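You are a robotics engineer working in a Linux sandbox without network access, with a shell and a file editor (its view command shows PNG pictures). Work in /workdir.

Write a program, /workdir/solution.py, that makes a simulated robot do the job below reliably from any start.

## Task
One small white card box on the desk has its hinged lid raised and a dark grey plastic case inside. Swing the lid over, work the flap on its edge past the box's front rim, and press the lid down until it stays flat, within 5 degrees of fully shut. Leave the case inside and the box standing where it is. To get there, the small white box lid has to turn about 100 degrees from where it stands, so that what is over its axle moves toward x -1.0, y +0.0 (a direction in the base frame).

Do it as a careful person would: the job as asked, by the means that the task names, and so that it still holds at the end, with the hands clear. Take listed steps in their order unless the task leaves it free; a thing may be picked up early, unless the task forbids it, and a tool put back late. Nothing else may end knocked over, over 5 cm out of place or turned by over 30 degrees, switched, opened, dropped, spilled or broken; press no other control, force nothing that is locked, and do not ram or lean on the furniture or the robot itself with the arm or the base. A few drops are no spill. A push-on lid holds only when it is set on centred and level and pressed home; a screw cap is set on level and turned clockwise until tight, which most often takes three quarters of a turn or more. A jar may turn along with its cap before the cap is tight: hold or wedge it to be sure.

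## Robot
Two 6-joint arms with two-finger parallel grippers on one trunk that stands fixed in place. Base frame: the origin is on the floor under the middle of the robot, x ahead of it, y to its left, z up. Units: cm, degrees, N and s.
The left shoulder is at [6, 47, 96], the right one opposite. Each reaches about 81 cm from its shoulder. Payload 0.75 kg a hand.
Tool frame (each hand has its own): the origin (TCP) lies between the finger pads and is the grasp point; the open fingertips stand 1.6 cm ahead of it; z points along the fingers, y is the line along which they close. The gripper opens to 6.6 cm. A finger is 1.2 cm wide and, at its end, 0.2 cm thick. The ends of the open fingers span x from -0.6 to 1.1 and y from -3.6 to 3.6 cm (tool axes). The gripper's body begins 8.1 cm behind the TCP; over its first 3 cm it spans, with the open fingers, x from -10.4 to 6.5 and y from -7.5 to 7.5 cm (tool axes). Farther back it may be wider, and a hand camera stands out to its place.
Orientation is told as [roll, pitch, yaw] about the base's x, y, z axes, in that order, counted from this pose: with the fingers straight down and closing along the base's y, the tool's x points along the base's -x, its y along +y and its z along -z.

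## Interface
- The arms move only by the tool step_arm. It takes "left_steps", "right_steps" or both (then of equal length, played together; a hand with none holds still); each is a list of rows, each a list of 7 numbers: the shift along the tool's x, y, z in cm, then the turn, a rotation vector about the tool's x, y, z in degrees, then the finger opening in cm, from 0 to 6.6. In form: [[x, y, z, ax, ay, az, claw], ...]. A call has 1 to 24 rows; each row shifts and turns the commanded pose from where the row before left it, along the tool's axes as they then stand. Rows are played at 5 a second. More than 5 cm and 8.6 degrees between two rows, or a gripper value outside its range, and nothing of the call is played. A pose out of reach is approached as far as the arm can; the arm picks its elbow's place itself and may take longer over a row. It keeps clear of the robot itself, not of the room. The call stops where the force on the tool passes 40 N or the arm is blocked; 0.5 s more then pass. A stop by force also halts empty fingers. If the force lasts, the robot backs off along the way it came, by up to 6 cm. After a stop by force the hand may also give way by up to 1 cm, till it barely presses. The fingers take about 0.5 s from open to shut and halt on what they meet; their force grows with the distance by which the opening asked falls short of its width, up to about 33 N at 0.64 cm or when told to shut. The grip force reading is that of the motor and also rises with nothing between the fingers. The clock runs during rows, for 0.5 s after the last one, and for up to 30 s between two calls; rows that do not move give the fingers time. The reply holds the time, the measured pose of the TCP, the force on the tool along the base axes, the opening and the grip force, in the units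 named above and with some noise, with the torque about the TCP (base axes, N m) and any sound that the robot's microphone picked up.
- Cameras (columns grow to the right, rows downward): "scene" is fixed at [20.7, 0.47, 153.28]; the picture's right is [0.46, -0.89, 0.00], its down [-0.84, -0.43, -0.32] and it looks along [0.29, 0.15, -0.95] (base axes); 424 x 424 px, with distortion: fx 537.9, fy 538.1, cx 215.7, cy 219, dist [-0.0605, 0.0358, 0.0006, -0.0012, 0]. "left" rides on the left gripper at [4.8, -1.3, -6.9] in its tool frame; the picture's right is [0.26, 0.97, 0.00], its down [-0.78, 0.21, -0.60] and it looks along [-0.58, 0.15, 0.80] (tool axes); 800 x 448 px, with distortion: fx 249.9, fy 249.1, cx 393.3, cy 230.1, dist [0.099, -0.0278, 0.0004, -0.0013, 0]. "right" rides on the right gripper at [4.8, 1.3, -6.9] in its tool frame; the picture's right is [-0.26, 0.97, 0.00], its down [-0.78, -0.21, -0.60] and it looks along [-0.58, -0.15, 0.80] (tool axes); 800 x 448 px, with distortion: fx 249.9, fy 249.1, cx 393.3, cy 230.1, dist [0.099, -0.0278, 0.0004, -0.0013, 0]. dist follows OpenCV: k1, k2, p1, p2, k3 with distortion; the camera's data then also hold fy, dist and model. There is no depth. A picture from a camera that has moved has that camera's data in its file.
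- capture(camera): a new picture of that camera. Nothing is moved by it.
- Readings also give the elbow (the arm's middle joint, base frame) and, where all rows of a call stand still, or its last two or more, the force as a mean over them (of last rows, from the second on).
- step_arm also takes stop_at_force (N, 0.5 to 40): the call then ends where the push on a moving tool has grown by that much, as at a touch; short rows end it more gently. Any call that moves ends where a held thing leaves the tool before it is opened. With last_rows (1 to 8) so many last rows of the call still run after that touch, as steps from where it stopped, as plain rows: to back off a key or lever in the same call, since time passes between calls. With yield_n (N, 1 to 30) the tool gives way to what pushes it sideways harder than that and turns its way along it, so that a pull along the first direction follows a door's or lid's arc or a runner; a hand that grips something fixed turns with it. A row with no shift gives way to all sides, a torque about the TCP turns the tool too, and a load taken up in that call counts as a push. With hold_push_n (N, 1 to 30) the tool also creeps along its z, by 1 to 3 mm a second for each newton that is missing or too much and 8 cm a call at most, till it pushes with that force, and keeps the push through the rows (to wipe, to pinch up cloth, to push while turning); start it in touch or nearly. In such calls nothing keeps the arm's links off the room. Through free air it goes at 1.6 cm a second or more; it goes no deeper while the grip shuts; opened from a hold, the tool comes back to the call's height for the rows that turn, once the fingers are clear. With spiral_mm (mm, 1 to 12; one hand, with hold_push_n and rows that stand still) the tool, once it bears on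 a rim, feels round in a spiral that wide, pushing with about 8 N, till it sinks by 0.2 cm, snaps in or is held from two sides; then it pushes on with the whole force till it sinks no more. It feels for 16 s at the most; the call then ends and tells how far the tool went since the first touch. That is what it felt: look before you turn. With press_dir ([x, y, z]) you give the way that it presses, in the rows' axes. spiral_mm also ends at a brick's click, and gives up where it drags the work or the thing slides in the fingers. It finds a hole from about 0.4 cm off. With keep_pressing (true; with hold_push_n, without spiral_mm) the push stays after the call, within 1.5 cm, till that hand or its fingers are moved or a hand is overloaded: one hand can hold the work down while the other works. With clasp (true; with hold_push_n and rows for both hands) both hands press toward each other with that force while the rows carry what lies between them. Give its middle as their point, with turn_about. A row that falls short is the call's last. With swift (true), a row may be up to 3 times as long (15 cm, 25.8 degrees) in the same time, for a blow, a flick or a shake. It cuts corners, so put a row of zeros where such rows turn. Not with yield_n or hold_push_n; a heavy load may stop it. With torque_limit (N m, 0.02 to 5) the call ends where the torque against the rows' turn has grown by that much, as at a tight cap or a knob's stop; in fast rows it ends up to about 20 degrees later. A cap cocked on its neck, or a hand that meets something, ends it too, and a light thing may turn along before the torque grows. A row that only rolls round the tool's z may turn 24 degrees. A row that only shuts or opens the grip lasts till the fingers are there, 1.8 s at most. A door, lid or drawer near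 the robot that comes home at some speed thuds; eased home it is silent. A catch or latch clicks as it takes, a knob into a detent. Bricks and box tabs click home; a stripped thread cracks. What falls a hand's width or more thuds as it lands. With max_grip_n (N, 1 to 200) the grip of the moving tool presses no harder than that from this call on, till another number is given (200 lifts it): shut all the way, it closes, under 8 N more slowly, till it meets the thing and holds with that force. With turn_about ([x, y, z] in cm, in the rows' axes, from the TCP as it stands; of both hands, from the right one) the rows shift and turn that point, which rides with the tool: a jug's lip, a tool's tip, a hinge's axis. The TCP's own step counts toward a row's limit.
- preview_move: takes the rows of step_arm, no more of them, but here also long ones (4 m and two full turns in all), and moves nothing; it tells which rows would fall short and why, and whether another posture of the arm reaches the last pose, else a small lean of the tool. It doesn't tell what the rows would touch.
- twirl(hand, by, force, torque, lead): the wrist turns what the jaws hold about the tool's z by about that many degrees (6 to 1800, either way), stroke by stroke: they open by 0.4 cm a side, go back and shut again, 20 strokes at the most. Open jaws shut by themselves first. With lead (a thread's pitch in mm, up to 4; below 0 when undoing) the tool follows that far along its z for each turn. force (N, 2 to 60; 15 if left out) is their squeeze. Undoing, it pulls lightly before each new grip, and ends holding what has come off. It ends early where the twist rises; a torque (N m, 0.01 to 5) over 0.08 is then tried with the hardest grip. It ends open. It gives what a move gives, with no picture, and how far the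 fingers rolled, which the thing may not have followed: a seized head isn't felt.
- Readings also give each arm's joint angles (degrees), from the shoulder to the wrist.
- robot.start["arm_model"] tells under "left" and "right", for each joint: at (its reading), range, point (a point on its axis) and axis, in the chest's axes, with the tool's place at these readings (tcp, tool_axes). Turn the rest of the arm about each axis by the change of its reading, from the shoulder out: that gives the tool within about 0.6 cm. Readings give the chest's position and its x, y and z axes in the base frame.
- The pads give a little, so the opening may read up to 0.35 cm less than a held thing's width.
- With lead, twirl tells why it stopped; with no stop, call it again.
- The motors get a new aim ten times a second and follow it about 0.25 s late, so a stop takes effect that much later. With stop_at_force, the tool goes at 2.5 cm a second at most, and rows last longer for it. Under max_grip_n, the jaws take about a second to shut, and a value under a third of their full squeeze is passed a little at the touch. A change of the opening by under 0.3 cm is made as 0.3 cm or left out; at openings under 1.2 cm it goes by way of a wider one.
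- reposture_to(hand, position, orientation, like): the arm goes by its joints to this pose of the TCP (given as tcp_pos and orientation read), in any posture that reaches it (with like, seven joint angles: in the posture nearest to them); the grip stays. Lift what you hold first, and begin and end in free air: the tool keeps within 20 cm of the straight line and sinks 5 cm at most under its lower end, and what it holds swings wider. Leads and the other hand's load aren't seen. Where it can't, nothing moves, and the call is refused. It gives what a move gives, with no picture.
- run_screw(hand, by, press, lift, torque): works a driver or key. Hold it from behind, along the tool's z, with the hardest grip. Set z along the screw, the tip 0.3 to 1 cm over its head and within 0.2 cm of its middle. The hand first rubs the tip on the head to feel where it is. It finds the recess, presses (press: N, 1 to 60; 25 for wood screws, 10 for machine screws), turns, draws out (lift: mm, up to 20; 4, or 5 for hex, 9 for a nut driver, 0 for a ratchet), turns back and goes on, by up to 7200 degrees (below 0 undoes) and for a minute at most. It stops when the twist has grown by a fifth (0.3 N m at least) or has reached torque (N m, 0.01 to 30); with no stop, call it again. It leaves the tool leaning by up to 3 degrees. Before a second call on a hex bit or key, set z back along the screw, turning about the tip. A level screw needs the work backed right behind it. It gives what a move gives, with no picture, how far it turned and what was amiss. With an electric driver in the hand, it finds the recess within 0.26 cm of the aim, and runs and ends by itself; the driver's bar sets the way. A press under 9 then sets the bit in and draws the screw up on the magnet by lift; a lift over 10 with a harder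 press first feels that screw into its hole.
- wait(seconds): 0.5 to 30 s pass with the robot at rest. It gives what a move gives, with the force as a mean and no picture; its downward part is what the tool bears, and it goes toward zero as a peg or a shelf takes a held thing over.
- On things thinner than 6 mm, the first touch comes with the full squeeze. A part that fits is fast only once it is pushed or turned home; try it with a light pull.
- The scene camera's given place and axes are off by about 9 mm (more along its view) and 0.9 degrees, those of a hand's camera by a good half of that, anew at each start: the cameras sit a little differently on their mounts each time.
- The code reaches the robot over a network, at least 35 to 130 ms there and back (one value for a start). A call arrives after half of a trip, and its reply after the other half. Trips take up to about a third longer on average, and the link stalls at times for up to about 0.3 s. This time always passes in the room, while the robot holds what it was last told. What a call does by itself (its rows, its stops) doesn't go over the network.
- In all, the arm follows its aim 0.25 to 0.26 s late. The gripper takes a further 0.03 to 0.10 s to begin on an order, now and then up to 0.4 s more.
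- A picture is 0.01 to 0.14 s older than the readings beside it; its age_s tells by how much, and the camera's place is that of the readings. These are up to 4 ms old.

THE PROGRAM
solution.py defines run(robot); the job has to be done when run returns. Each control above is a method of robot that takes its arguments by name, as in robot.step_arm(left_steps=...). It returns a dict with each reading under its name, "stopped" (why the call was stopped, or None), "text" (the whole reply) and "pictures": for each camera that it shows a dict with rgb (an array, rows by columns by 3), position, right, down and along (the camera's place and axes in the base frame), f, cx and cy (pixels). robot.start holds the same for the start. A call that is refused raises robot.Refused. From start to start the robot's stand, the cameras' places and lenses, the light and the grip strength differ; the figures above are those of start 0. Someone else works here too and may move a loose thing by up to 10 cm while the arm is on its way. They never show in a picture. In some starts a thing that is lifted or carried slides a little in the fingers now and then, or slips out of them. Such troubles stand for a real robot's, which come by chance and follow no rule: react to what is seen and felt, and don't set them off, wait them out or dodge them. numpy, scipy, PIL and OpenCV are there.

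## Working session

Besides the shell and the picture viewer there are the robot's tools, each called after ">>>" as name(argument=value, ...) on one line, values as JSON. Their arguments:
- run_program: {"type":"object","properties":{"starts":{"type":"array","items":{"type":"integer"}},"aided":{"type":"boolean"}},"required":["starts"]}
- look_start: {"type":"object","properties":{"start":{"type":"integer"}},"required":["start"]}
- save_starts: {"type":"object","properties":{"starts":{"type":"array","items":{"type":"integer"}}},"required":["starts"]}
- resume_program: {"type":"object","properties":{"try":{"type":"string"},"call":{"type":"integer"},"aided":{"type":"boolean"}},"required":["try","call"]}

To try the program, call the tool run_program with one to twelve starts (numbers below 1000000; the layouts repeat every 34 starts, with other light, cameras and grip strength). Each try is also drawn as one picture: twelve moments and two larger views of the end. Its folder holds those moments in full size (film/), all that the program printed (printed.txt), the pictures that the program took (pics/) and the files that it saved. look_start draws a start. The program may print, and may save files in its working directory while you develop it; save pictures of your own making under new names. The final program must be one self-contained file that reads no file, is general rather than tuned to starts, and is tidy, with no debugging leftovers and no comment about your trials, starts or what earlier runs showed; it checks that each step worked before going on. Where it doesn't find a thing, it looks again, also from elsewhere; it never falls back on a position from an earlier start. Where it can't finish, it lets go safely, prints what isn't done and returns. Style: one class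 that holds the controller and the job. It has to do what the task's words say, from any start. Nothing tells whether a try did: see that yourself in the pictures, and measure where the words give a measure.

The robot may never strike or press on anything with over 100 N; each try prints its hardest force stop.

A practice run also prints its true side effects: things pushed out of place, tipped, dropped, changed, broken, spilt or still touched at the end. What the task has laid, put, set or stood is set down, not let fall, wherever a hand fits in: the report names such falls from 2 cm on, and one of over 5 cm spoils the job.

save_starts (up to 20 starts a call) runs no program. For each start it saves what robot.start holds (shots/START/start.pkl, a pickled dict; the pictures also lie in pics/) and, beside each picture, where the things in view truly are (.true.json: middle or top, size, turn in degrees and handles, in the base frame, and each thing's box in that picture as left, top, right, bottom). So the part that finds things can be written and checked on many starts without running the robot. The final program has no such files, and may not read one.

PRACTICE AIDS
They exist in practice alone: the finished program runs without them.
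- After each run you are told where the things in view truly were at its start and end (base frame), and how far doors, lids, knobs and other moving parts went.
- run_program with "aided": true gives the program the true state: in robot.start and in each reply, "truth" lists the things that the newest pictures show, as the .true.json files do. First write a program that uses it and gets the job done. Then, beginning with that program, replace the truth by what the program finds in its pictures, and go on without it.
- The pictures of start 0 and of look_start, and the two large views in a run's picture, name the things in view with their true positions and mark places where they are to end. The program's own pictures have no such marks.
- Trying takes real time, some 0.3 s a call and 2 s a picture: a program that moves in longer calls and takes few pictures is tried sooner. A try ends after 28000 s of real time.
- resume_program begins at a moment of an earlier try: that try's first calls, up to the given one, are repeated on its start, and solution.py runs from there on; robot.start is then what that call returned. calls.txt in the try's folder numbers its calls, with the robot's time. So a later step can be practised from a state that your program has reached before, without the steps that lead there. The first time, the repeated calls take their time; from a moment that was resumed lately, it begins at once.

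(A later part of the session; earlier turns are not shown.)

```bash
cd /workdir && cp solution.py dev/final_v2.py && sed -n 1,400p solution.py
```

```text
"""Shut the small white card box: swing the lid over, tuck its flap in, press it flat.

The arms' readings are too coarse for a flap of one centimetre, so each hand steers by its own
camera, which sees both its fingertips and the edges of the box. The box is lighter than the
flap is stiff, so the left hand backs it while the right hand folds the flap.

Lengths are in cm, angles in degrees. The box frame has its origin under the middle of the box,
x toward the hinge, y to the left and z up.
"""
import contextlib
import itertools
from types import SimpleNamespace

import cv2
import numpy as np
from scipy.spatial.transform import Rotation

HALF = np.array([3.1, 4.6, 1.292])      # half sizes of the tray
RIM = 2 * HALF[2]
CARD = 0.1                              # thickness of the card
HINGE = np.array([3.13, 0.0, 2.652])
LID_LENGTH = 6.2
FOLD = (5.886, -0.066)                  # the flap's fold, along the lid and above it
FLAP_LENGTH, FLAP_HALF = 1.08, 4.14
RAISED, RIM_LID = 100.0, 10.0           # the lid when raised, and when the folded flap meets the rim
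FLAT_LID = 1.2                          # the lid gets this low only with the flap inside
SPLAYED, TUCKED = 36.6, -3.0            # the flap's lean out of square when free, and when inside
SPLAY_RANGE = (-20.0, 40.0)
OPEN = 6.6
DESK_COLOUR = np.array([250.0, 230, 198])

# Points of a finger in tool axes, y counted outward from its pad.
TIP = np.array([0.33, 0.0, 1.5])
CORNER = np.array([0.82, 0.0, 1.5])     # the tip's corner on the camera's side
FINGER_EDGES = np.array([[[0.68, 0, 1.5], [-0.02, 0, 1.5]],
                         [[-0.21, 0.01, 1.36], [-1.34, 0.31, -2.0]],
                         [[0.84, 0.24, 1.41], [1.46, 1.39, -1.5]]])
FINGER_HULLS = (np.array([[0.82, 0, 1.5], [0.82, 0.2, 1.5], [-0.16, 0, 1.5], [-2.6, 0.63, -5.6],
                          [1.9, 0, -3.5], [1.85, 2.1, -3.3], [0, 2.4, -5.8]]),
                np.array([[1.8, 0.1, -3.1], [1.8, 2.4, -3.1], [2.5, 0.1, -4.4], [2.5, 2.7, -4.4],
                          [2.5, 0.1, -6.2], [2.5, 2.7, -6.2], [0, 2.4, -5.8], [0, 0.1, -5.8]]))


# ---------------------------------------------------------------- geometry

def turn(vector):
    return Rotation.from_rotvec(np.asarray(vector, float), degrees=True).as_matrix()


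def turn_vector(matrix):
    return Rotation.from_matrix(matrix).as_rotvec(degrees=True)


def heading(matrix):
    return np.degrees(np.arctan2(matrix[1, 0] - matrix[0, 1], matrix[0, 0] + matrix[1, 1]))


def aim(yaw, dip, roll=0.0):
    """Tool axes for fingers that point along yaw and dip under the level; unrolled, the camera is below."""
    return turn([0, 0, yaw]) @ turn([0, 90 + dip, 0]) @ turn([0, 0, roll])


def on_lid(lid, along, above=0.0, y=0.0):
    """The point that lies so far from the hinge along the lid and so far above it."""
    return HINGE + turn([0, lid, 0]) @ [-along, y, above]


def on_flap(lid, splay, down, out=0.0, y=0.0):
    """The point that lies so far down the flap from its fold and so far out from it."""
    return on_lid(lid, *FOLD, y) + turn([0, lid + splay, 0]) @ [-out, 0, -down]


# ---------------------------------------------------------------- pictures

def camera_axes(pic):
    return Rotation.from_matrix(np.c_[pic["right"], pic["down"], pic["along"]]).as_matrix()


def project(pic, points):
    """Pixels of points given in the camera's axes."""
    z = np.maximum(points[..., 2], 1e-3)
    x, y = points[..., 0] / z, points[..., 1] / z
    r2 = np.minimum(x * x + y * y, 3.5)
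    k1, k2, p1, p2, k3 = pic["dist"]
    gain = 1 + r2 * (k1 + r2 * (k2 + r2 * k3))
    return np.stack([pic["cx"] + pic["f"] * (x * gain + 2 * p1 * x * y + p2 * (r2 + 2 * x * x)),
                     pic["cy"] + pic["fy"] * (y * gain + p1 * (r2 + 2 * y * y) + 2 * p2 * x * y)], -1)


def desk_colour(pic):
    colours = pic["rgb"][::4, ::4].reshape(-1, 3)
    return np.median(colours[colours.sum(1) >= 0.8 * np.percentile(colours.sum(1), 92)], axis=0)


def blurred(pic, sigma):
    """The picture, smoothed, with its brightness and colour cast evened out by the desk's colour."""
    gain = DESK_COLOUR / np.maximum(desk_colour(pic), 30)
    gain = np.minimum(gain, 1.1 * gain[2])      # Where the desk is burnt out, white is to stay white.
    return cv2.GaussianBlur((pic["rgb"] * gain).astype(np.float32), (0, 0), sigma)


def sample(image, pixels):
    flat = np.clip(pixels, -9, 9999).reshape(-1, pixels.shape[-2], 2).astype(np.float32)
    return cv2.remap(image, flat, None, cv2.INTER_LINEAR).reshape(*pixels.shape[:-1], -1)


def clear_view(pic):
    view = np.zeros(pic["rgb"].shape[:2], np.float32)
    view[5:-5, 5:-5] = 1
    return view


def coolness(colour):
    return (colour[..., 2] - colour[..., 0]) / (colour[..., 2] + colour[..., 0] + 20)


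def finger_step(inner, outer):
    """How much a pair of colours looks like a dark finger before a lighter ground, 0 to 1."""
    a, b = inner.mean(-1), outer.mean(-1)
    return np.clip(4 * (b - a) / (b + a + 40) - 0.3, 0, 1) * np.clip((b - 80) / 40, 0, 1) * (a < 150)


def card_step(inner, outer):
    """How much a pair of colours looks like white card before a darker or warmer ground, 0 to 1."""
    a, b = inner.mean(-1), outer.mean(-1)
    step = np.hypot(8 * np.maximum(coolness(inner) - coolness(outer), 0),
                    6 * np.maximum(a - b, 0) / (a + b + 40))
    return np.tanh(step) * np.clip((a - 50) / 50, 0, 1) * np.clip((coolness(inner) + 0.14) / 0.08, 0, 1)


def edge_normals(see, points, along, outward):
    """Pixels of edge points, and the edges' outward normals in the picture."""
    pixels = see(points)
    normals = (see(points + 0.01 * along) - pixels)[:, ::-1] * [-1, 1]
    normals /= np.linalg.norm(normals, axis=1, keepdims=True) + 1e-12
    side = (normals * (see(points + 0.01 * outward) - pixels)).sum(1, keepdims=True)
    return pixels, normals * np.sign(side)


def nearest_edges(image, pixels, normals, reach, step):
    """Where the picture's edges cross the normals, and how strong they are."""
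    offsets = np.arange(-reach - 2, reach + 2.01, 0.5)
    across, along = pixels[:, None] + offsets[None, :, None] * normals[:, None], normals[:, None, ::-1] * [-1, 1]
    colours = np.mean([sample(image, across + k * along) for k in (-2, 0, 2)], axis=0)
    slope = np.linalg.norm(colours[:, 5:-3] - colours[:, 3:-5], axis=-1)
    offsets = offsets[4:-4]
    peak = np.zeros(slope.shape, bool)
    peak[:, 1:-1] = (slope[:, 1:-1] >= slope[:, :-2]) & (slope[:, 1:-1] > slope[:, 2:])
    strength = step(colours[:, :-8], colours[:, 8:]) * np.tanh(slope / 12) * peak
    best = np.clip((strength * np.exp(-(offsets / reach) ** 2)).argmax(1), 1, len(offsets) - 2)
    rows = np.arange(len(pixels))
    a, b, c = slope[rows, best - 1], slope[rows, best], slope[rows, best + 1]
    found = offsets[best] + 0.5 * np.clip(0.5 * (a - c) / np.minimum(a - 2 * b + c, -1e-6), -1, 1)
    return pixels + found[:, None] * normals, strength[rows, best]


def adjust(model, x, prior, spread, targets, normals, weights, scale):
    """Robust least squares: the parameters that bring the model's pixels onto the edges, and the misses."""
    def misses(x):
        return ((model(x) - targets) * normals).sum(1)

    for _ in range(3):
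        miss = misses(x)
        jac = np.stack([(misses(x + 1e-3 * e) - miss) / 1e-3 for e in np.eye(len(x))], 1)
        w = weights / (1 + (miss / scale) ** 2) ** 2 / scale ** 2
        x = x - np.linalg.solve(jac.T @ (jac * w[:, None]) + np.diag(spread ** -2.0),
                                jac.T @ (w * miss) + (x - prior) / spread ** 2)
    return x, misses(x)


# ---------------------------------------------------------------- the fingers in their camera

def finger_point(point, side, width):
    return point * [1, side, 1] + [0, side * width / 2, 0]


def fit_fingers(pic, eye, axes, width):
    """The camera's place and axes in the tool frame, from the open fingers' outline; None if it is unclear."""
    points, along, outward, labels = [], [], [], []
    for label, (side, (k, count)) in enumerate(itertools.product((-1, 1), enumerate((8, 20, 20)))):
        ends = finger_point(FINGER_EDGES[k], side, width)
        points.append(np.linspace(*ends, count))
        along.append(np.tile(ends[1] - ends[0], (count, 1)))
        outward.append(points[-1] - finger_point(np.array([0.3, 0.2, -1.0]), side, width))
        labels += [label] * count
    points, along, outward = np.vstack(points), np.vstack(along), np.vstack(outward)

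    def see(x, p=points):
        return project(pic, (p - eye - x[:3]) @ turn(x[3:]) @ axes)

    x, spread = np.zeros(6), np.full(6, 0.5)
    normals = edge_normals(lambda p: see(x, p), points, along, outward)[1]
    shifts = np.array(list(itertools.product(np.arange(-1.4, 1.41, 0.14), repeat=3)))
    pixels, image = project(pic, (points - eye - shifts[:, None]) @ axes), blurred(pic, 1.5)
    score = finger_step(sample(image, pixels - 3 * normals), sample(image, pixels + 3 * normals))
    x[:3] = shifts[score.sum(1).argmax()]
    image = blurred(pic, 0.7)
    for reach in (8, 6, 4, 3):
        pixels, normals = edge_normals(lambda p: see(x, p), points, along, outward)
        targets, strength = nearest_edges(image, pixels, normals, reach, finger_step)
        x, miss = adjust(see, x, np.zeros(6), spread, targets, normals, 3 * strength, reach / 3)
    hits = np.bincount(labels, (np.abs(miss) < 1) & (strength > 0.2)).reshape(2, 3)
    if (hits < [4, 6, 10]).any():
        return None
    return eye + x[:3], turn(x[3:]) @ axes


def view_past_fingers(pic, eye, axes, width):
    view = clear_view(pic)
    for side, hull in itertools.product((-1, 1), FINGER_HULLS):
        corners = (finger_point(hull, side, width) - eye) @ axes
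        points = np.vstack([np.linspace(a, b, 12) for a, b in itertools.combinations(corners, 2)])
        outline = project(pic, points[points[:, 2] > 0.35 * np.linalg.norm(points, axis=1)])
        cv2.fillConvexPoly(view, cv2.convexHull(outline.round().astype(np.int32)), 0)
    return cv2.erode(view, np.ones((7, 7), np.uint8))


# ---------------------------------------------------------------- the box in a camera

def box_parts(lid, splay):
    """Middle, axes and half sizes of the tray, the lid and the flap."""
    return [(np.array([0, 0, HALF[2]]), np.eye(3), HALF),
            (on_lid(lid, LID_LENGTH / 2), turn([0, lid, 0]), np.array([LID_LENGTH / 2, HALF[1], 0.06])),
            (on_flap(lid, splay, FLAP_LENGTH / 2), turn([0, lid + splay, 0]),
             np.array([0.06, FLAP_HALF, FLAP_LENGTH / 2]))]


def ray_entry(part, eye, points):
    """At what share of the way to each point the line of sight enters a part, and across which axis."""
    middle, axes, half = part
    origin, ray = (eye - middle) @ axes, (points - eye) @ axes + 1e-9
    first, second = (-half - origin) / ray, (half - origin) / ray
    near = np.minimum(first, second)
    hit = (near.max(1) < np.maximum(first, second).min(1)) & (near.max(1) > 0)
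    return np.where(hit, near.max(1), np.inf), near.argmax(1)


def box_edges(eye, lid, splay):
    """Points on the edges at which the eye sees card before something else."""
    parts, found = box_parts(lid, splay), []
    for index, (middle, axes, half) in enumerate(parts):
        local_eye = (eye - middle) @ axes
        if index == 0:      # The back wall lies in shadow, so the card seems to end before it.
            local_eye[0] = min(local_eye[0], half[0] - CARD)
        for k, sign_a, sign_b in itertools.product(range(3), (-1, 1), (-1, 1)):
            a, b, count = (k + 1) % 3, (k + 2) % 3, int(2 * half[k] / 0.22)
            if count < 2:
                continue
            local = np.zeros((count, 3))
            local[:, k] = ((np.arange(count) + 0.5) / count * 2 - 1) * half[k]
            local[:, a], local[:, b] = sign_a * half[a], sign_b * half[b]
            # A rim stands out against the dark inside, unless the wall's inner face shows.
            rim = (index == 0 and k != 2 and local[0, 2] > 0 and local_eye[2] > half[2]
                   and half[1 - k] - local_eye[1 - k] * np.sign(local[0, 1 - k]) < 0.3 * (local_eye[2] - half[2]))
            outline = (sign_a * local_eye[a] > half[a]) != (sign_b * local_eye[b] > half[b])
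            at_hinge = k == 1 and local[0, 0] > 0 and (lid > 45 if index == 1 else index == 0 and local[0, 2] > 0)
            if at_hinge or not (rim or outline):
                continue
            away = local @ axes.T
            if rim:
                away = np.zeros((count, 3))
                away[:, 1 - k] = -np.sign(local[0, 1 - k])
                local = local + CARD * away
            points = middle + local @ axes.T
            outward = np.cross(axes[:, k], points - eye)
            outward *= (np.sign((outward * away).sum(1)) / np.linalg.norm(outward, axis=1))[:, None]
            shown = np.ones(count, bool)
            for other in {0, 1, 2} - {index}:
                shown &= ray_entry(parts[other], eye, points)[0] > 1 - 0.12 / np.linalg.norm(eye - middle)
                beside, face = ray_entry(parts[other], eye, points + 0.1 * outward)
                shown &= np.isinf(beside) | ((other == 0) & (face == 2))
            found.append(np.c_[np.full(count, index), local, np.tile(axes[:, k], (count, 1)), outward][shown])
    found = np.vstack(found)
    return SimpleNamespace(part=found[:, 0].astype(int), local=found[:, 1:4], along=found[:, 4:7],
                           outward=found[:, 7:])


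def edge_points(edges, lid, splay):
    middles, axes, _ = (np.array(v)[edges.part] for v in zip(*box_parts(lid, splay)))
    return middles + np.einsum("nij,nj->ni", axes, edges.local)


def fit_box(pic, view, guesses, spread, search):
    """Lay the box's edges on a picture.

    Each guess is (eye, axes, lid, splay), with the camera in the box frame; the one that suits
    best when shifted by up to `search` pixels is refined. `spread` is the doubt in the box's
    shift, its turn, the lid and the splay.
    """
    gap = 2.5 + search / 35
    steps = np.arange(-int(search / gap * 1.3), int(search / gap * 1.3) + 1) * gap / 1.3
    shifts = np.array(list(itertools.product(steps, steps)))
    image, best = blurred(pic, gap / 2), (-np.inf,)
    for guess in guesses:
        eye, axes, lid, splay = guess
        edges = box_edges(eye, lid, splay)
        pixels, normals = edge_normals(lambda p: project(pic, (p - eye) @ axes),
                                       edge_points(edges, lid, splay), edges.along, edges.outward)
        tried, across = pixels[::2] + shifts[:, None], gap * normals[::2]
        score = card_step(sample(image, tried - across), sample(image, tried + across)) - 0.3
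        score = (score * sample(view, tried)[..., 0]).sum(1) - 2 * (shifts ** 2).sum(1) / search ** 2
        if score.max() > best[0]:
            best = score.max(), guess, edges, pixels + shifts[score.argmax()], normals
    _, (eye, axes, lid, splay), edges, targets, normals = best

    def camera(x):
        return turn(x[3:6]) @ eye + x[:3], turn(x[3:6]) @ axes

    def see(x, points=None):
        place, frame = camera(x)
        return project(pic, ((edge_points(edges, x[6], x[7]) if points is None else points) - place) @ frame)

    prior, spread = np.r_[np.zeros(6), lid, splay], np.array(spread, float)
    x = adjust(see, prior, prior, spread * np.r_[np.ones(6), 0.01, 0.01], targets, normals,
               sample(view, targets)[:, 0] * 100 + 1, 60.0)[0]
    image = blurred(pic, 0.7)
    for reach in (10, 8, 6, 5, 4, 3):
        edges = box_edges(camera(x)[0], x[6], x[7])
        pixels, normals = edge_normals(lambda p: see(x, p), edge_points(edges, x[6], x[7]),
                                       edges.along, edges.outward)
        targets, strength = nearest_edges(image, pixels, normals, reach, card_step)
        shown = sample(view, pixels)[:, 0] * sample(view, targets)[:, 0] > 0.5
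        x, miss = adjust(see, x, prior, spread, targets, normals, strength * shown, reach / 3)
        x[7] = np.clip(x[7], *SPLAY_RANGE)
    hit = (np.abs(miss) < 1) & (strength > 0.2) & shown
    # A lid that lies over the tray shows its white top; dark spots there count as misses.
    top = see(x, np.array([on_lid(x[6], along, 0, y) for along in range(1, 6) for y in range(-3, 4)]))
    dark = (sample(image, top).mean(-1) < 135) & (sample(view, top)[:, 0] > 0.5) & (x[6] < 45)
    count, (place, frame) = shown.sum() + 3 * dark.sum(), camera(x)
    return SimpleNamespace(eye=place, axes=frame, lid=x[6], splay=x[7], hits=np.bincount(edges.part, hit, 3),
                           share=hit.sum() / max(count, 1), score=3 * hit.sum() - count)


def seek_box(pic, view, eye, axes, states):
    """The best fit of the box when the camera's place is known only to some centimetres."""
    fits = []
    for scale in (0.88, 0.96, 1.04, 1.12):
        guesses = [(eye * scale, turn(eye / np.linalg.norm(eye) * roll) @ axes, *state)
                   for roll in (-5, 0, 5) for state in states]
        fit = fit_box(pic, view, guesses, [3, 3, 3, 8, 8, 8, 4, 3], 80)
        fits.append(fit_box(pic, view, [(fit.eye, fit.axes, fit.lid, fit.splay)], [1, 1, 1, 4, 4, 4, 4, 3], 10))
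    return max(fits, key=lambda fit: fit.score)


def open_trays(pic):
    """Place and heading, in the base frame, of each dark oblong that could be the open tray seen from above."""
    image, found = blurred(pic, 0.6), []
    matrix = np.array([[pic["f"], 0, pic["cx"]], [0, pic["fy"], pic["cy"]], [0, 0, 1]])
    for limit in (130, 105, 155, 80):
        dark = ((image.mean(-1) < limit) & (coolness(image) > -0.06)).astype(np.uint8)
        dark = cv2.morphologyEx(dark, cv2.MORPH_OPEN, np.ones((5, 5), np.uint8))
        for outline in cv2.findContours(dark, cv2.RETR_EXTERNAL, cv2.CHAIN_APPROX_NONE)[0]:
            if cv2.contourArea(outline) < 250:
                continue
            rays = cv2.undistortPoints(outline.astype(float), matrix, np.asarray(pic["dist"], float))[:, 0]
            rays = np.c_[rays, np.ones(len(rays))] @ camera_axes(pic).T
            if rays[:, 2].max() > -0.3:
                continue
            flat = (rays[:, :2] / -rays[:, 2:]).astype(np.float32)
            middle, size, angle = cv2.minAreaRect(flat)
            yaw = (angle + (90 if size[0] > size[1] else 0) + 90) % 180 - 90
            drop = np.sqrt(8.6 * 5.5 / (size[0] * size[1]))
            place = pic["position"] + drop * np.r_[middle, -1] - [0, 0, RIM]
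            if (1.25 < max(size) / min(size) < 2.1 and cv2.contourArea(flat) > 0.75 * size[0] * size[1]
                    and 20 < place[0] < 75 and abs(place[1]) < 40 and 50 < place[2] < 92
                    and all(np.linalg.norm(place[:2] - other[:2]) > 3 for other, _ in found)):
                found.append((place, yaw))
    return found


# ---------------------------------------------------------------- the controller and the job

class BoxCloser:
    """Both arms, what they know of the box, and the job. A step that fails raises RuntimeError."""

    LOOKOUTS = np.array([[36.0, 28, 98], [38, 15, 98], [42, 22, 103]])     # of the left hand, in the base frame
    TUCK_WIDTH = 1.1
    TUCK_Y = 3.3                        # the flap is pushed nearly in line with the backing finger
    TUCK_LID = 19.0
    WRIST_BEND = 10.0
    LEARNING = np.array([0.3, 0.6, 0.3, 0, 0.3, 0])
    NAIL = finger_point(CORNER, 1, TUCK_WIDTH)      # the corner of the lower right finger that works the flap
    LIDS = (0, 4, 9, 14, 19, 25, 33, 42, 52, 63, 75, 87, 100, 112)

    def __init__(self, robot):
        self.robot, self.reading = robot, robot.start
        # The left fingers come from the left, the right ones from the front and one above the other.
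        # A hand checks its camera at its perch, watches from its post, and must reach its far places.
        self.left = self.make_hand(
            "left", side=1, perch=np.array([1.0, 16, 12]), gaze=aim(-80, 66), post=np.array([-1.0, 10, 7]),
            far=[[6.8, 2.4, 7], [5, 3, 1.5]], stances=[aim(yaw, 48, 13) for yaw in (-96, -85, -72, -60)])
        self.right = self.make_hand(
            "right", side=-1, perch=np.array([-9.0, -3, 12]), gaze=aim(25, 66, -90), post=np.array([-8, -3.5, 6.5]),
            far=[[-2, 4, 2.9]],
            stances=[aim(yaw, dip, -90) for yaw, dip in ((35, 48), (36, 44), (29, 46), (40, 42), (44, 39), (50, 36))])
        self.place, self.yaw, self.lid, self.splay = None, 0.0, RAISED, SPLAYED

    # ------------------------------------------------------------ arms

    def make_hand(self, name, **places):
```

```bash
cd /workdir && sed -n 400,806p solution.py
```

```text
    def make_hand(self, name, **places):
        start = self.robot.start
        model, pic = start["arm_model"][name], start["pictures"][name]
        free = [i for i, (low, high) in enumerate(model["range"]) if high > low]
        chest, base = np.array(start["chest axes"]).T, np.array(start["chest position"])
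        axes = np.array(model["axis"])[free] @ chest.T
        hand = SimpleNamespace(
            name=name, free=free, zero=np.array(model["at"])[free], limits=np.array(model["range"])[free] + [1, -1],
            pivots=np.array(model["point"])[free] @ chest.T + base,
            pins=axes / np.linalg.norm(axes, axis=1, keepdims=True), tcp=chest @ model["tcp"] + base,
            tool=Rotation.from_matrix(chest @ np.array(model["tool_axes"]).T).as_matrix(),
            lag_up=np.array([-0.17, -0.55, -0.65, 0, 0.05, 0]), lag_down=np.array([0.1, 2.0, 0.35, 0, 0.45, 0]),
            sense=np.ones(6), width=OPEN, calibrated=False, stance=None,
            origin=np.zeros(3), frame=np.eye(3), skew=np.eye(3), **places)
        tcp, hand.attitude = hand.order = self.read_pose(hand)
        hand.goal = hand.order_joints = self.joints(hand)
        hand.eye, hand.camera = (pic["position"] - tcp) @ hand.attitude, hand.attitude.T @ camera_axes(pic)
        return hand

    def read_pose(self, hand):
        angles = Rotation.from_euler("xyz", self.reading[hand.name + "_orientation"], degrees=True)
        return np.array(self.reading[hand.name + "_tcp_pos"], float), angles.as_matrix() @ np.diag([-1.0, 1, -1])

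    def joints(self, hand):
        return self.inverse(hand, *self.read_pose(hand),
                            np.array(self.reading[hand.name + "_joint angles"])[hand.free])[0]

    @staticmethod
    def forward(hand, joints):
        """TCP, tool axes and Jacobian at the given joint angles."""
        spin, shift, pivots, pins = np.eye(3), np.zeros(3), [], []
        for pivot, pin, angle in zip(hand.pivots, hand.pins, joints - hand.zero):
            pivots.append(spin @ pivot + shift)
            pins.append(spin @ pin)
            step = turn(pins[-1] * angle)
            spin, shift = step @ spin, step @ (shift - pivots[-1]) + pivots[-1]
        tcp = spin @ hand.tcp + shift
        return tcp, spin @ hand.tool, np.vstack([np.radians(np.cross(pins, tcp - np.array(pivots))).T,
                                                 np.transpose(pins)])

    def inverse(self, hand, tcp, axes, joints):
        """The nearest joint angles for a pose, and whether they reach it."""
        for _ in range(40):
            at, frame, jac = self.forward(hand, joints)
            error = np.r_[tcp - at, turn_vector(axes @ frame.T)]
            if np.abs(error).max() < 1e-3:
                break
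            step = np.linalg.solve(jac.T @ jac + 1e-4 * np.eye(6), jac.T @ error)
            joints = np.clip(joints + step * min(1, 15 / np.abs(step).max()), *hand.limits.T)
        return joints, np.abs(error).max() < 0.05

    def plan(self, hand, joints, tips, attitude, pace):
        """Joint angles along each straight leg of the fingertips' way."""
        tcp, axes, _ = self.forward(hand, joints)
        tip, legs = tcp + axes @ TIP, []
        for goal in tips:
            twist = turn_vector(axes.T @ attitude)
            count = int(max(np.linalg.norm(goal - tip) / pace, np.linalg.norm(twist) / 6)) + 1
            legs.append([])
            for share in np.arange(1, count + 1) / count:
                frame = axes @ turn(twist * share)
                joints, reached = self.inverse(hand, tip + (goal - tip) * share - frame @ TIP, frame, joints)
                if not reached:
                    raise RuntimeError(f"the {hand.name} hand does not reach its place")
                legs[-1].append(joints)
            tip, axes = goal, attitude
        return legs

    def travel(self, hand, tips, attitude, pace, touching=False):
        """Take the fingertips through places in the base frame, as the arm reads them, `pace` cm a row.

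        Each joint trails its order by its friction, so the order leads by what was last seen of that,
        and the slack is taken up before a joint turns back. A move in touch keeps the push it has.
        """
        joints = start = hand.goal if touching else self.joints(hand)
        orders = [hand.order_joints]
        for leg in self.plan(hand, joints, tips, attitude, pace):
            for k, angles in enumerate(leg):
                turned = (leg[min(k + 3, len(leg) - 1)] - joints) * hand.sense < (-0.25 if touching else -0.1)
                hand.sense = np.where(turned, -hand.sense, hand.sense)
                if turned[1:3].any() and pace <= 1:
                    orders += [np.where(turned, joints - self.lag(hand), orders[-1])] * 2
                moves = turned | ((angles - joints) * hand.sense > 0)
                joints = np.where(moves, angles, joints)
                orders.append(np.where(moves, joints - self.lag(hand), orders[-1]))
        hand.attitude, hand.goal = attitude, joints
        self.play(hand, orders[1:])
        if not touching:
            seen = self.joints(hand) - hand.order_joints
            for lag, side in ((hand.lag_up, 1), (hand.lag_down, -1)):
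                lag += ((hand.sense == side) & (joints != start)) * self.LEARNING * np.clip(seen - lag, -0.6, 0.6)

    @staticmethod
    def lag(hand):
        return np.where(hand.sense > 0, hand.lag_up, hand.lag_down)

    def play(self, hand, orders):
        """Take a hand's order through these joint angles.

        The robot takes an order back to where the arm is at a stop, and to what the arm can do
        at a pose out of reach; the record of the order follows suit.
        """
        rows = []
        for number, order in enumerate(orders, 1):
            start, frame = hand.order
            tcp, axes = self.note_order(hand, order)
            twist = turn_vector(frame.T @ axes)
            count = int(max(np.linalg.norm(tcp - start) / 4.8, np.linalg.norm(twist) / 8.4)) + 1
            rows += [[*(tcp - start) @ frame @ turn(twist * k / count) / count, *twist / count, hand.width]
                     for k in range(count)]
            if len(rows) > 20 or number == len(orders):
                self.reading, rows = self.robot.step_arm(**{hand.name + "_steps": np.array(rows).tolist()}), []
                if self.reading["stopped"]:
                    self.note_order(hand, self.joints(hand))
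                    raise RuntimeError(f"the {hand.name} arm was stopped ({self.reading['stopped']})")
                if f"{hand.name} hand out of reach" in self.reading["text"]:
                    self.note_order(hand, self.joints(hand) - self.lag(hand))

    def note_order(self, hand, joints):
        hand.order, hand.order_joints = self.forward(hand, joints)[:2], joints
        return hand.order

    def where(self, hand, point=TIP):
        """A point of the hand, and the hand's axes, in the box frame."""
        tcp, axes = self.read_pose(hand)
        true_axes = hand.skew.T @ axes
        return (tcp + axes @ TIP - hand.origin) @ hand.frame + true_axes @ (point - TIP), true_axes

    def move(self, hand, *places, axes=None, point=TIP, pace=1.0, touching=False):
        """Take a point of the hand through places in the box frame."""
        attitude = hand.attitude if axes is None else hand.skew @ axes
        offset = hand.skew.T @ attitude @ (point - TIP)
        tips = [hand.origin + hand.frame @ (place - offset) for place in places]
        self.travel(hand, tips, attitude, pace, touching)

    def set_width(self, hand, width):
        hand.width = width
        self.reading = self.robot.step_arm(**{hand.name + "_steps": [[0.0] * 6 + [width]] * 2})

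    def choose_stance(self, hand, *places):
        """Settle on the first stance in which a hand reaches these places with its wrist bent enough to steer."""
        tips, options = [hand.origin + hand.frame @ place for place in places], []
        for stance in hand.stances:
            with contextlib.suppress(RuntimeError):
                way = np.vstack(self.plan(hand, self.joints(hand), tips, hand.skew @ stance, 3))
                options.append((min(way[:, 4].min(), self.WRIST_BEND), stance))
        if not options:
            raise RuntimeError(f"the box is out of the {hand.name} hand's reach")
        hand.stance = max(options, key=lambda option: option[0])[1]

    def withdraw(self, lookout):
        """Draw each hand back from the box along its fingers, take it to its side of a lookout, and open it."""
        for hand in (self.right, self.left):
            if self.place is not None and self.where(hand)[0][2] < 12:
                tcp, axes = self.read_pose(hand)
                self.travel(hand, [tcp + axes @ (TIP - [0, 0, 5])], axes, 1)
        for hand in (self.right, self.left):
            self.travel(hand, [lookout * [1, hand.side, 1]], aim(0, 90), 3)
            if hand.width != OPEN:
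                self.set_width(hand, OPEN)

    # ------------------------------------------------------------ looking

    def capture(self, camera):
        """A new picture. The exposure wavers, so if the desk is burnt out, the darkest of a few is kept."""
        pics = []
        while not pics or (len(pics) < 5 and desk_colour(pics[-1]).min() > 240):
            pics.append(self.robot.capture(camera=camera)["pictures"][camera])
        return min(pics, key=lambda pic: pic["rgb"].mean())

    def find_box(self, camera):
        """Place the box roughly: by its open tray, or else near where it last was. Tells whether it was seen."""
        pic, fits = self.capture(camera), []
        leads = [(place, [yaw], RAISED, 8) for place, yaw in open_trays(pic)]
        if self.place is not None and camera == "scene":
            leads.append((self.place, self.yaw + np.arange(-24, 25, 8), self.lid, 80))
        for place, yaws, lid, search in leads:
            guesses = [((pic["position"] - place) @ turn([0, 0, yaw]), turn([0, 0, -yaw]) @ camera_axes(pic),
                        lid, self.splay) for yaw in yaws]
            fit = fit_box(pic, clear_view(pic), guesses, [search / 4, search / 4, 4, 1, 1, 5, 8, 1], search)
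            fits.append(fit_box(pic, clear_view(pic), [(fit.eye, fit.axes, fit.lid, fit.splay)],
                                [2, 2, 4, 1, 1, 5, 8, 1], 8))
        shares = [min(fit.share, fit.hits.sum() / max(2.2 * fit.lid, 120)) for fit in fits]
        if max(shares, default=0) < 0.6:
            return False
        best = fits[np.argmax(shares)]
        frame = camera_axes(pic) @ best.axes.T
        self.place, self.yaw, self.lid = pic["position"] - frame @ best.eye, heading(frame), best.lid
        for hand in (self.left, self.right):
            hand.origin, hand.frame = self.place, turn([0, 0, self.yaw])
            hand.skew = hand.frame
        return True

    def search(self):
        """Stand the hands aside and look for the box; if it does not show, look from other places."""
        for lookout in self.LOOKOUTS:
            self.withdraw(lookout)
            if any(self.find_box(camera) for camera in ("scene", "right", "left")):
                return
        if self.place is None:
            raise RuntimeError("the box was not found")

    def calibrate(self, hand):
        """Find how the camera sits to the open fingers. They stay dark while the desk passes behind them."""
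        lightest = self.robot.start["pictures"][hand.name]["rgb"]
        for roll, shift in ((0, [0, 0, 0]), (25, [0, 3, 1]), (-25, [0, -2, 2]), (50, [2, 4, 2]), (-50, [2, 0, 3])):
            self.move(hand, hand.perch + shift, axes=hand.gaze @ turn([0, 0, roll]), pace=3)
            pic = self.capture(hand.name)
            lightest = np.maximum(lightest, pic["rgb"])
            mount = fit_fingers({**pic, "rgb": lightest}, hand.eye, hand.camera,
                                self.reading[hand.name + "_gripper_width"])
            if mount:
                (hand.eye, hand.camera), hand.calibrated = mount, True
                return
        raise RuntimeError(f"the {hand.name} camera does not show its fingertips clearly")

    def sight(self, hand):
        """A hand's picture, the part of it that the fingers leave free, and the camera in the box frame."""
        pic, width = self.capture(hand.name), self.reading[hand.name + "_gripper_width"]
        eye, axes = self.where(hand, hand.eye)
        return pic, view_past_fingers(pic, hand.eye, hand.camera, width), eye, axes @ hand.camera

    def look(self, hand, lids=None, splays=None, afresh=False):
        """Measure where the hand is from the box, and how lid and flap stand.

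        The fit starts from what is expected and is sought more widely if it comes out poor;
        `afresh`, it is sought widely at once, and if need be for any stand of the lid.
        """
        pic, view, eye, axes = self.sight(hand)
        states = list(itertools.product(lids or [self.lid], splays or [self.splay]))
        if afresh:
            fit, states = seek_box(pic, view, eye, axes, states), [(lid, self.splay) for lid in self.LIDS]
        else:
            fit = fit_box(pic, view, [(eye, axes, *state) for state in states], [0.4, 0.4, 0.4, 0.5, 0.5, 2, 3, 5], 16)
        if fit.share < 0.75:
            other = seek_box(pic, view, eye, axes, states)
            if other.score > fit.score + 20 and other.share > (0.6 if afresh else 0.8):
                fit = other
        if fit.hits[0] < 20 or fit.share < 0.5:
            raise RuntimeError(f"the {hand.name} camera does not show the box where it was")
        true_axes = fit.axes @ hand.camera.T
        tcp, axes = self.read_pose(hand)
        hand.skew = axes @ true_axes.T
        hand.frame = turn([0, 0, np.clip(self.yaw, heading(hand.skew) - 7, heading(hand.skew) + 7)])
        hand.origin = tcp + axes @ TIP - hand.frame @ (fit.eye - true_axes @ (hand.eye - TIP))
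        if hand is self.right:
            self.lid, self.splay = fit.lid, fit.splay
        return fit

    # ------------------------------------------------------------ the job

    def take_posts(self):
        """Bring both hands up to the box and let each measure it."""
        for hand in (self.right, self.left):
            if not hand.calibrated:
                self.calibrate(hand)
        for hand in (self.right, self.left):
            hand.origin, hand.frame, hand.skew = self.right.origin, self.right.frame, self.right.frame
            self.choose_stance(hand, hand.post + [0, 0, 5])
            self.move(hand, hand.post + [0, 0, 5], axes=hand.stance, pace=2)
            self.look(hand, afresh=True)
            self.choose_stance(hand, hand.post, *hand.far)
            self.move(hand, hand.post, axes=hand.stance)

    def survey(self):
        """From the posts, find how the box, its lid and its flap stand."""
        self.look(self.right, afresh=True)
        self.look(self.left, afresh=True)
        loose = self.lid > RIM_LID + 1 or (self.lid > FLAT_LID and self.flap_sticks_out())
        self.splay = SPLAYED if loose else TUCKED

    def flap_sticks_out(self):
        """Look along the box's front with the left camera: a flap that is outside shows against the desk."""
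        self.move(self.left, [-2.8, 18.5, 10], point=self.left.eye)
        pic, view, eye, axes = self.sight(self.left)
        inside, outside = (fit_box(pic, view, [(eye, axes, self.lid, splay)], [0.3, 0.3, 0.3, 0.5, 0.5, 2, 1, 1], 10)
                           for splay in (TUCKED, SPLAYED))
        return outside.hits.sum() > inside.hits.sum()

    def swing_lid(self):
        """Swing the lid over with the left fingertips, till the flap hangs a little above the rim."""
        hand, start = self.left, self.lid + 20
        self.move(hand, on_lid(start, 5.2, 0.3, 8.5), point=CORNER, axes=hand.stance, pace=2)
        self.look(hand)
        self.move(hand, on_lid(start, 5.6, 0.3, 6.5), on_lid(start, 5.6, 0.3, 3), point=CORNER)
        arc = [on_lid(lid, 5.2, 0.3, 3) for lid in np.arange(35, max(start - 5, 36), 5)[::-1]]
        self.move(hand, *arc, point=CORNER, pace=0.5)
        self.look(self.right, self.LIDS)
        for _ in range(6):
            if self.lid < self.TUCK_LID + 2:
                self.move(hand, self.where(hand)[0] + [0, 0.8, 1.5])
                return
            goal = self.lid - 0.85 * (self.lid - self.TUCK_LID)
            self.move(hand, self.where(hand)[0] + on_lid(goal, 5.2) - on_lid(self.lid, 5.2), pace=0.25)
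            self.look(self.right, list(np.arange(goal - 6, self.lid + 3, 3)))
        raise RuntimeError("the lid did not swing over")

    def back_box(self):
        """Ease the left fingertips against the box's back, at its left end, till the right camera sees it stir."""
        hand = self.left
        self.move(hand, [3.5, 7, 6.5], axes=hand.stance, pace=1.5)
        self.look(hand)
        self.move(hand, [4.5, 6, 1.9], [4.4, 3.6, 1.9])
        before = self.far_corner()
        for x in np.arange(4.0, 3.0, -0.17):
            self.move(hand, [x, 3.6, 1.9], pace=0.15, touching=True)
            if (self.far_corner() - before)[0] < -0.06:
                return
        raise RuntimeError("the left fingers did not meet the box's back")

    def far_corner(self):
        """Where the right camera sees the box's rear left corner, in the base frame."""
        hand = self.right
        self.look(hand)
        tcp, axes = self.read_pose(hand)
        return tcp + axes @ TIP + hand.skew @ (HALF - self.where(hand)[0])

    def push_flap(self, lid, along, above, splays):
        """One short push with the lower right fingertip, and a look at what it did."""
        self.move(self.right, on_lid(lid, along, above, self.TUCK_Y), point=self.NAIL, pace=0.08, touching=True)
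        self.look(self.right, [lid + change for change in (5, 3, 1.5, 0, -1.5, -3, -4.5, -6)], splays)

    def tuck_flap(self):
        """Take the lid's edge between the right fingertips: the lower one folds the flap past square,
        the upper one keeps the lid from jumping up, and then brings it down with the flap behind the rim."""
        hand = self.right
        self.move(hand, [-5.5, 0.5, 5.5], point=self.NAIL, axes=hand.stance)
        self.look(hand, [self.lid + change for change in (-4, -2, 0, 2)], [SPLAYED])
        lid = self.lid
        for along, y in ((7.6, -0.7), (6.7, -0.15)):
            self.move(hand, on_lid(lid, along, -0.45, self.TUCK_Y + y), point=self.NAIL, pace=0.5)
            self.look(hand)
        self.push_flap(lid, 6.05, -0.45, [15, 22, 29, 36])
        if lid < 15:
            for lid in np.linspace(lid, 17, 4):
                self.push_flap(lid, 5.85, -0.4, [6, 14, 22, 30])
        lid = 18
        for along in (5.7, 5.6, 5.5, 5.4, 5.3, 5.2):
            self.push_flap(lid, along, -0.5, [-18, -10, -2, 6, 14])
            if self.splay < -12:
                break
            if self.lid < RIM_LID + 4:      # The lid is sinking, and the flap must stay clear of the rim.
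                lid += 0.8
        self.push_flap(13.5, 5.62, -0.5, [-18, -12, -6])
        self.move(hand, on_lid(8.5, 5.62, -0.5, self.TUCK_Y), on_lid(6.5, 5.75, -0.5, self.TUCK_Y),
                  point=self.NAIL, pace=0.08, touching=True)
        self.move(hand, [-3.05, self.TUCK_Y, 2.95], [-3.9, self.TUCK_Y - 0.4, 3.6], point=self.NAIL, pace=0.15,
                  touching=True)
        self.move(self.left, self.where(self.left)[0] + [0.5, 1, 1], [4.3, 8, 5], pace=1.5)

    def press_lid(self):
        """Ease the lid down with the left fingertips, well in from its edges."""
        hand, spot = self.left, [-1.7, 2.2]
        self.move(hand, [-1.5, 4.5, 5.5], [*spot, 4.4], point=CORNER, axes=hand.stance)
        self.look(hand)
        for z in (3.5, 3.1, 2.85, 2.7, 2.55, 2.4, 2.25):
            self.move(hand, [*spot, z], point=CORNER, pace=0.06, touching=True)
            self.lid = self.look(hand, [0, 1.5, 3, 4.5, 6]).lid
            if self.lid < FLAT_LID:
                break
        self.move(hand, [*spot, 5], point=CORNER, pace=0.5)

    def return_to_posts(self):
        self.move(self.right, self.right.post, pace=1.5)
        self.move(self.left, self.left.post, pace=1.5)
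        self.set_width(self.left, OPEN)

    def shut_box(self):
        """Do the step that the box's state calls for and look again, till it is shut with the hands off it."""
        self.search()
        self.take_posts()
        for attempt in itertools.count():
            self.survey()
            if self.lid < 2.2 and self.splay < 15:
                return
            if attempt == 5:
                raise RuntimeError("the lid does not stay shut with its flap inside")
            self.set_width(self.left, 0.0)
            if self.splay < 15:
                self.press_lid()
            else:
                self.set_width(self.right, self.TUCK_WIDTH)
                if self.lid > self.TUCK_LID + 5:
                    self.swing_lid()
                self.back_box()
                self.tuck_flap()
            self.return_to_posts()

    def run(self):
        """Do the job; after a step that failed, draw back and begin again from what is seen."""
        faults, troubles = (RuntimeError, ValueError, self.robot.Refused), []
        while len(troubles) < 5:
            try:
                self.shut_box()
                self.withdraw(self.LOOKOUTS[0])
                print(f"The box is shut: its flap is inside and its lid {max(self.lid, 0):.1f} degrees from flat.")
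                return
            except faults as error:
                troubles.append(error)
                print(f"Drawing back: {error}.")
        with contextlib.suppress(*faults):
            self.withdraw(self.LOOKOUTS[0])
        print(f"Not done: the box is not known to be shut, as {troubles[-1]}.")


def run(robot):
    BoxCloser(robot).run()
```

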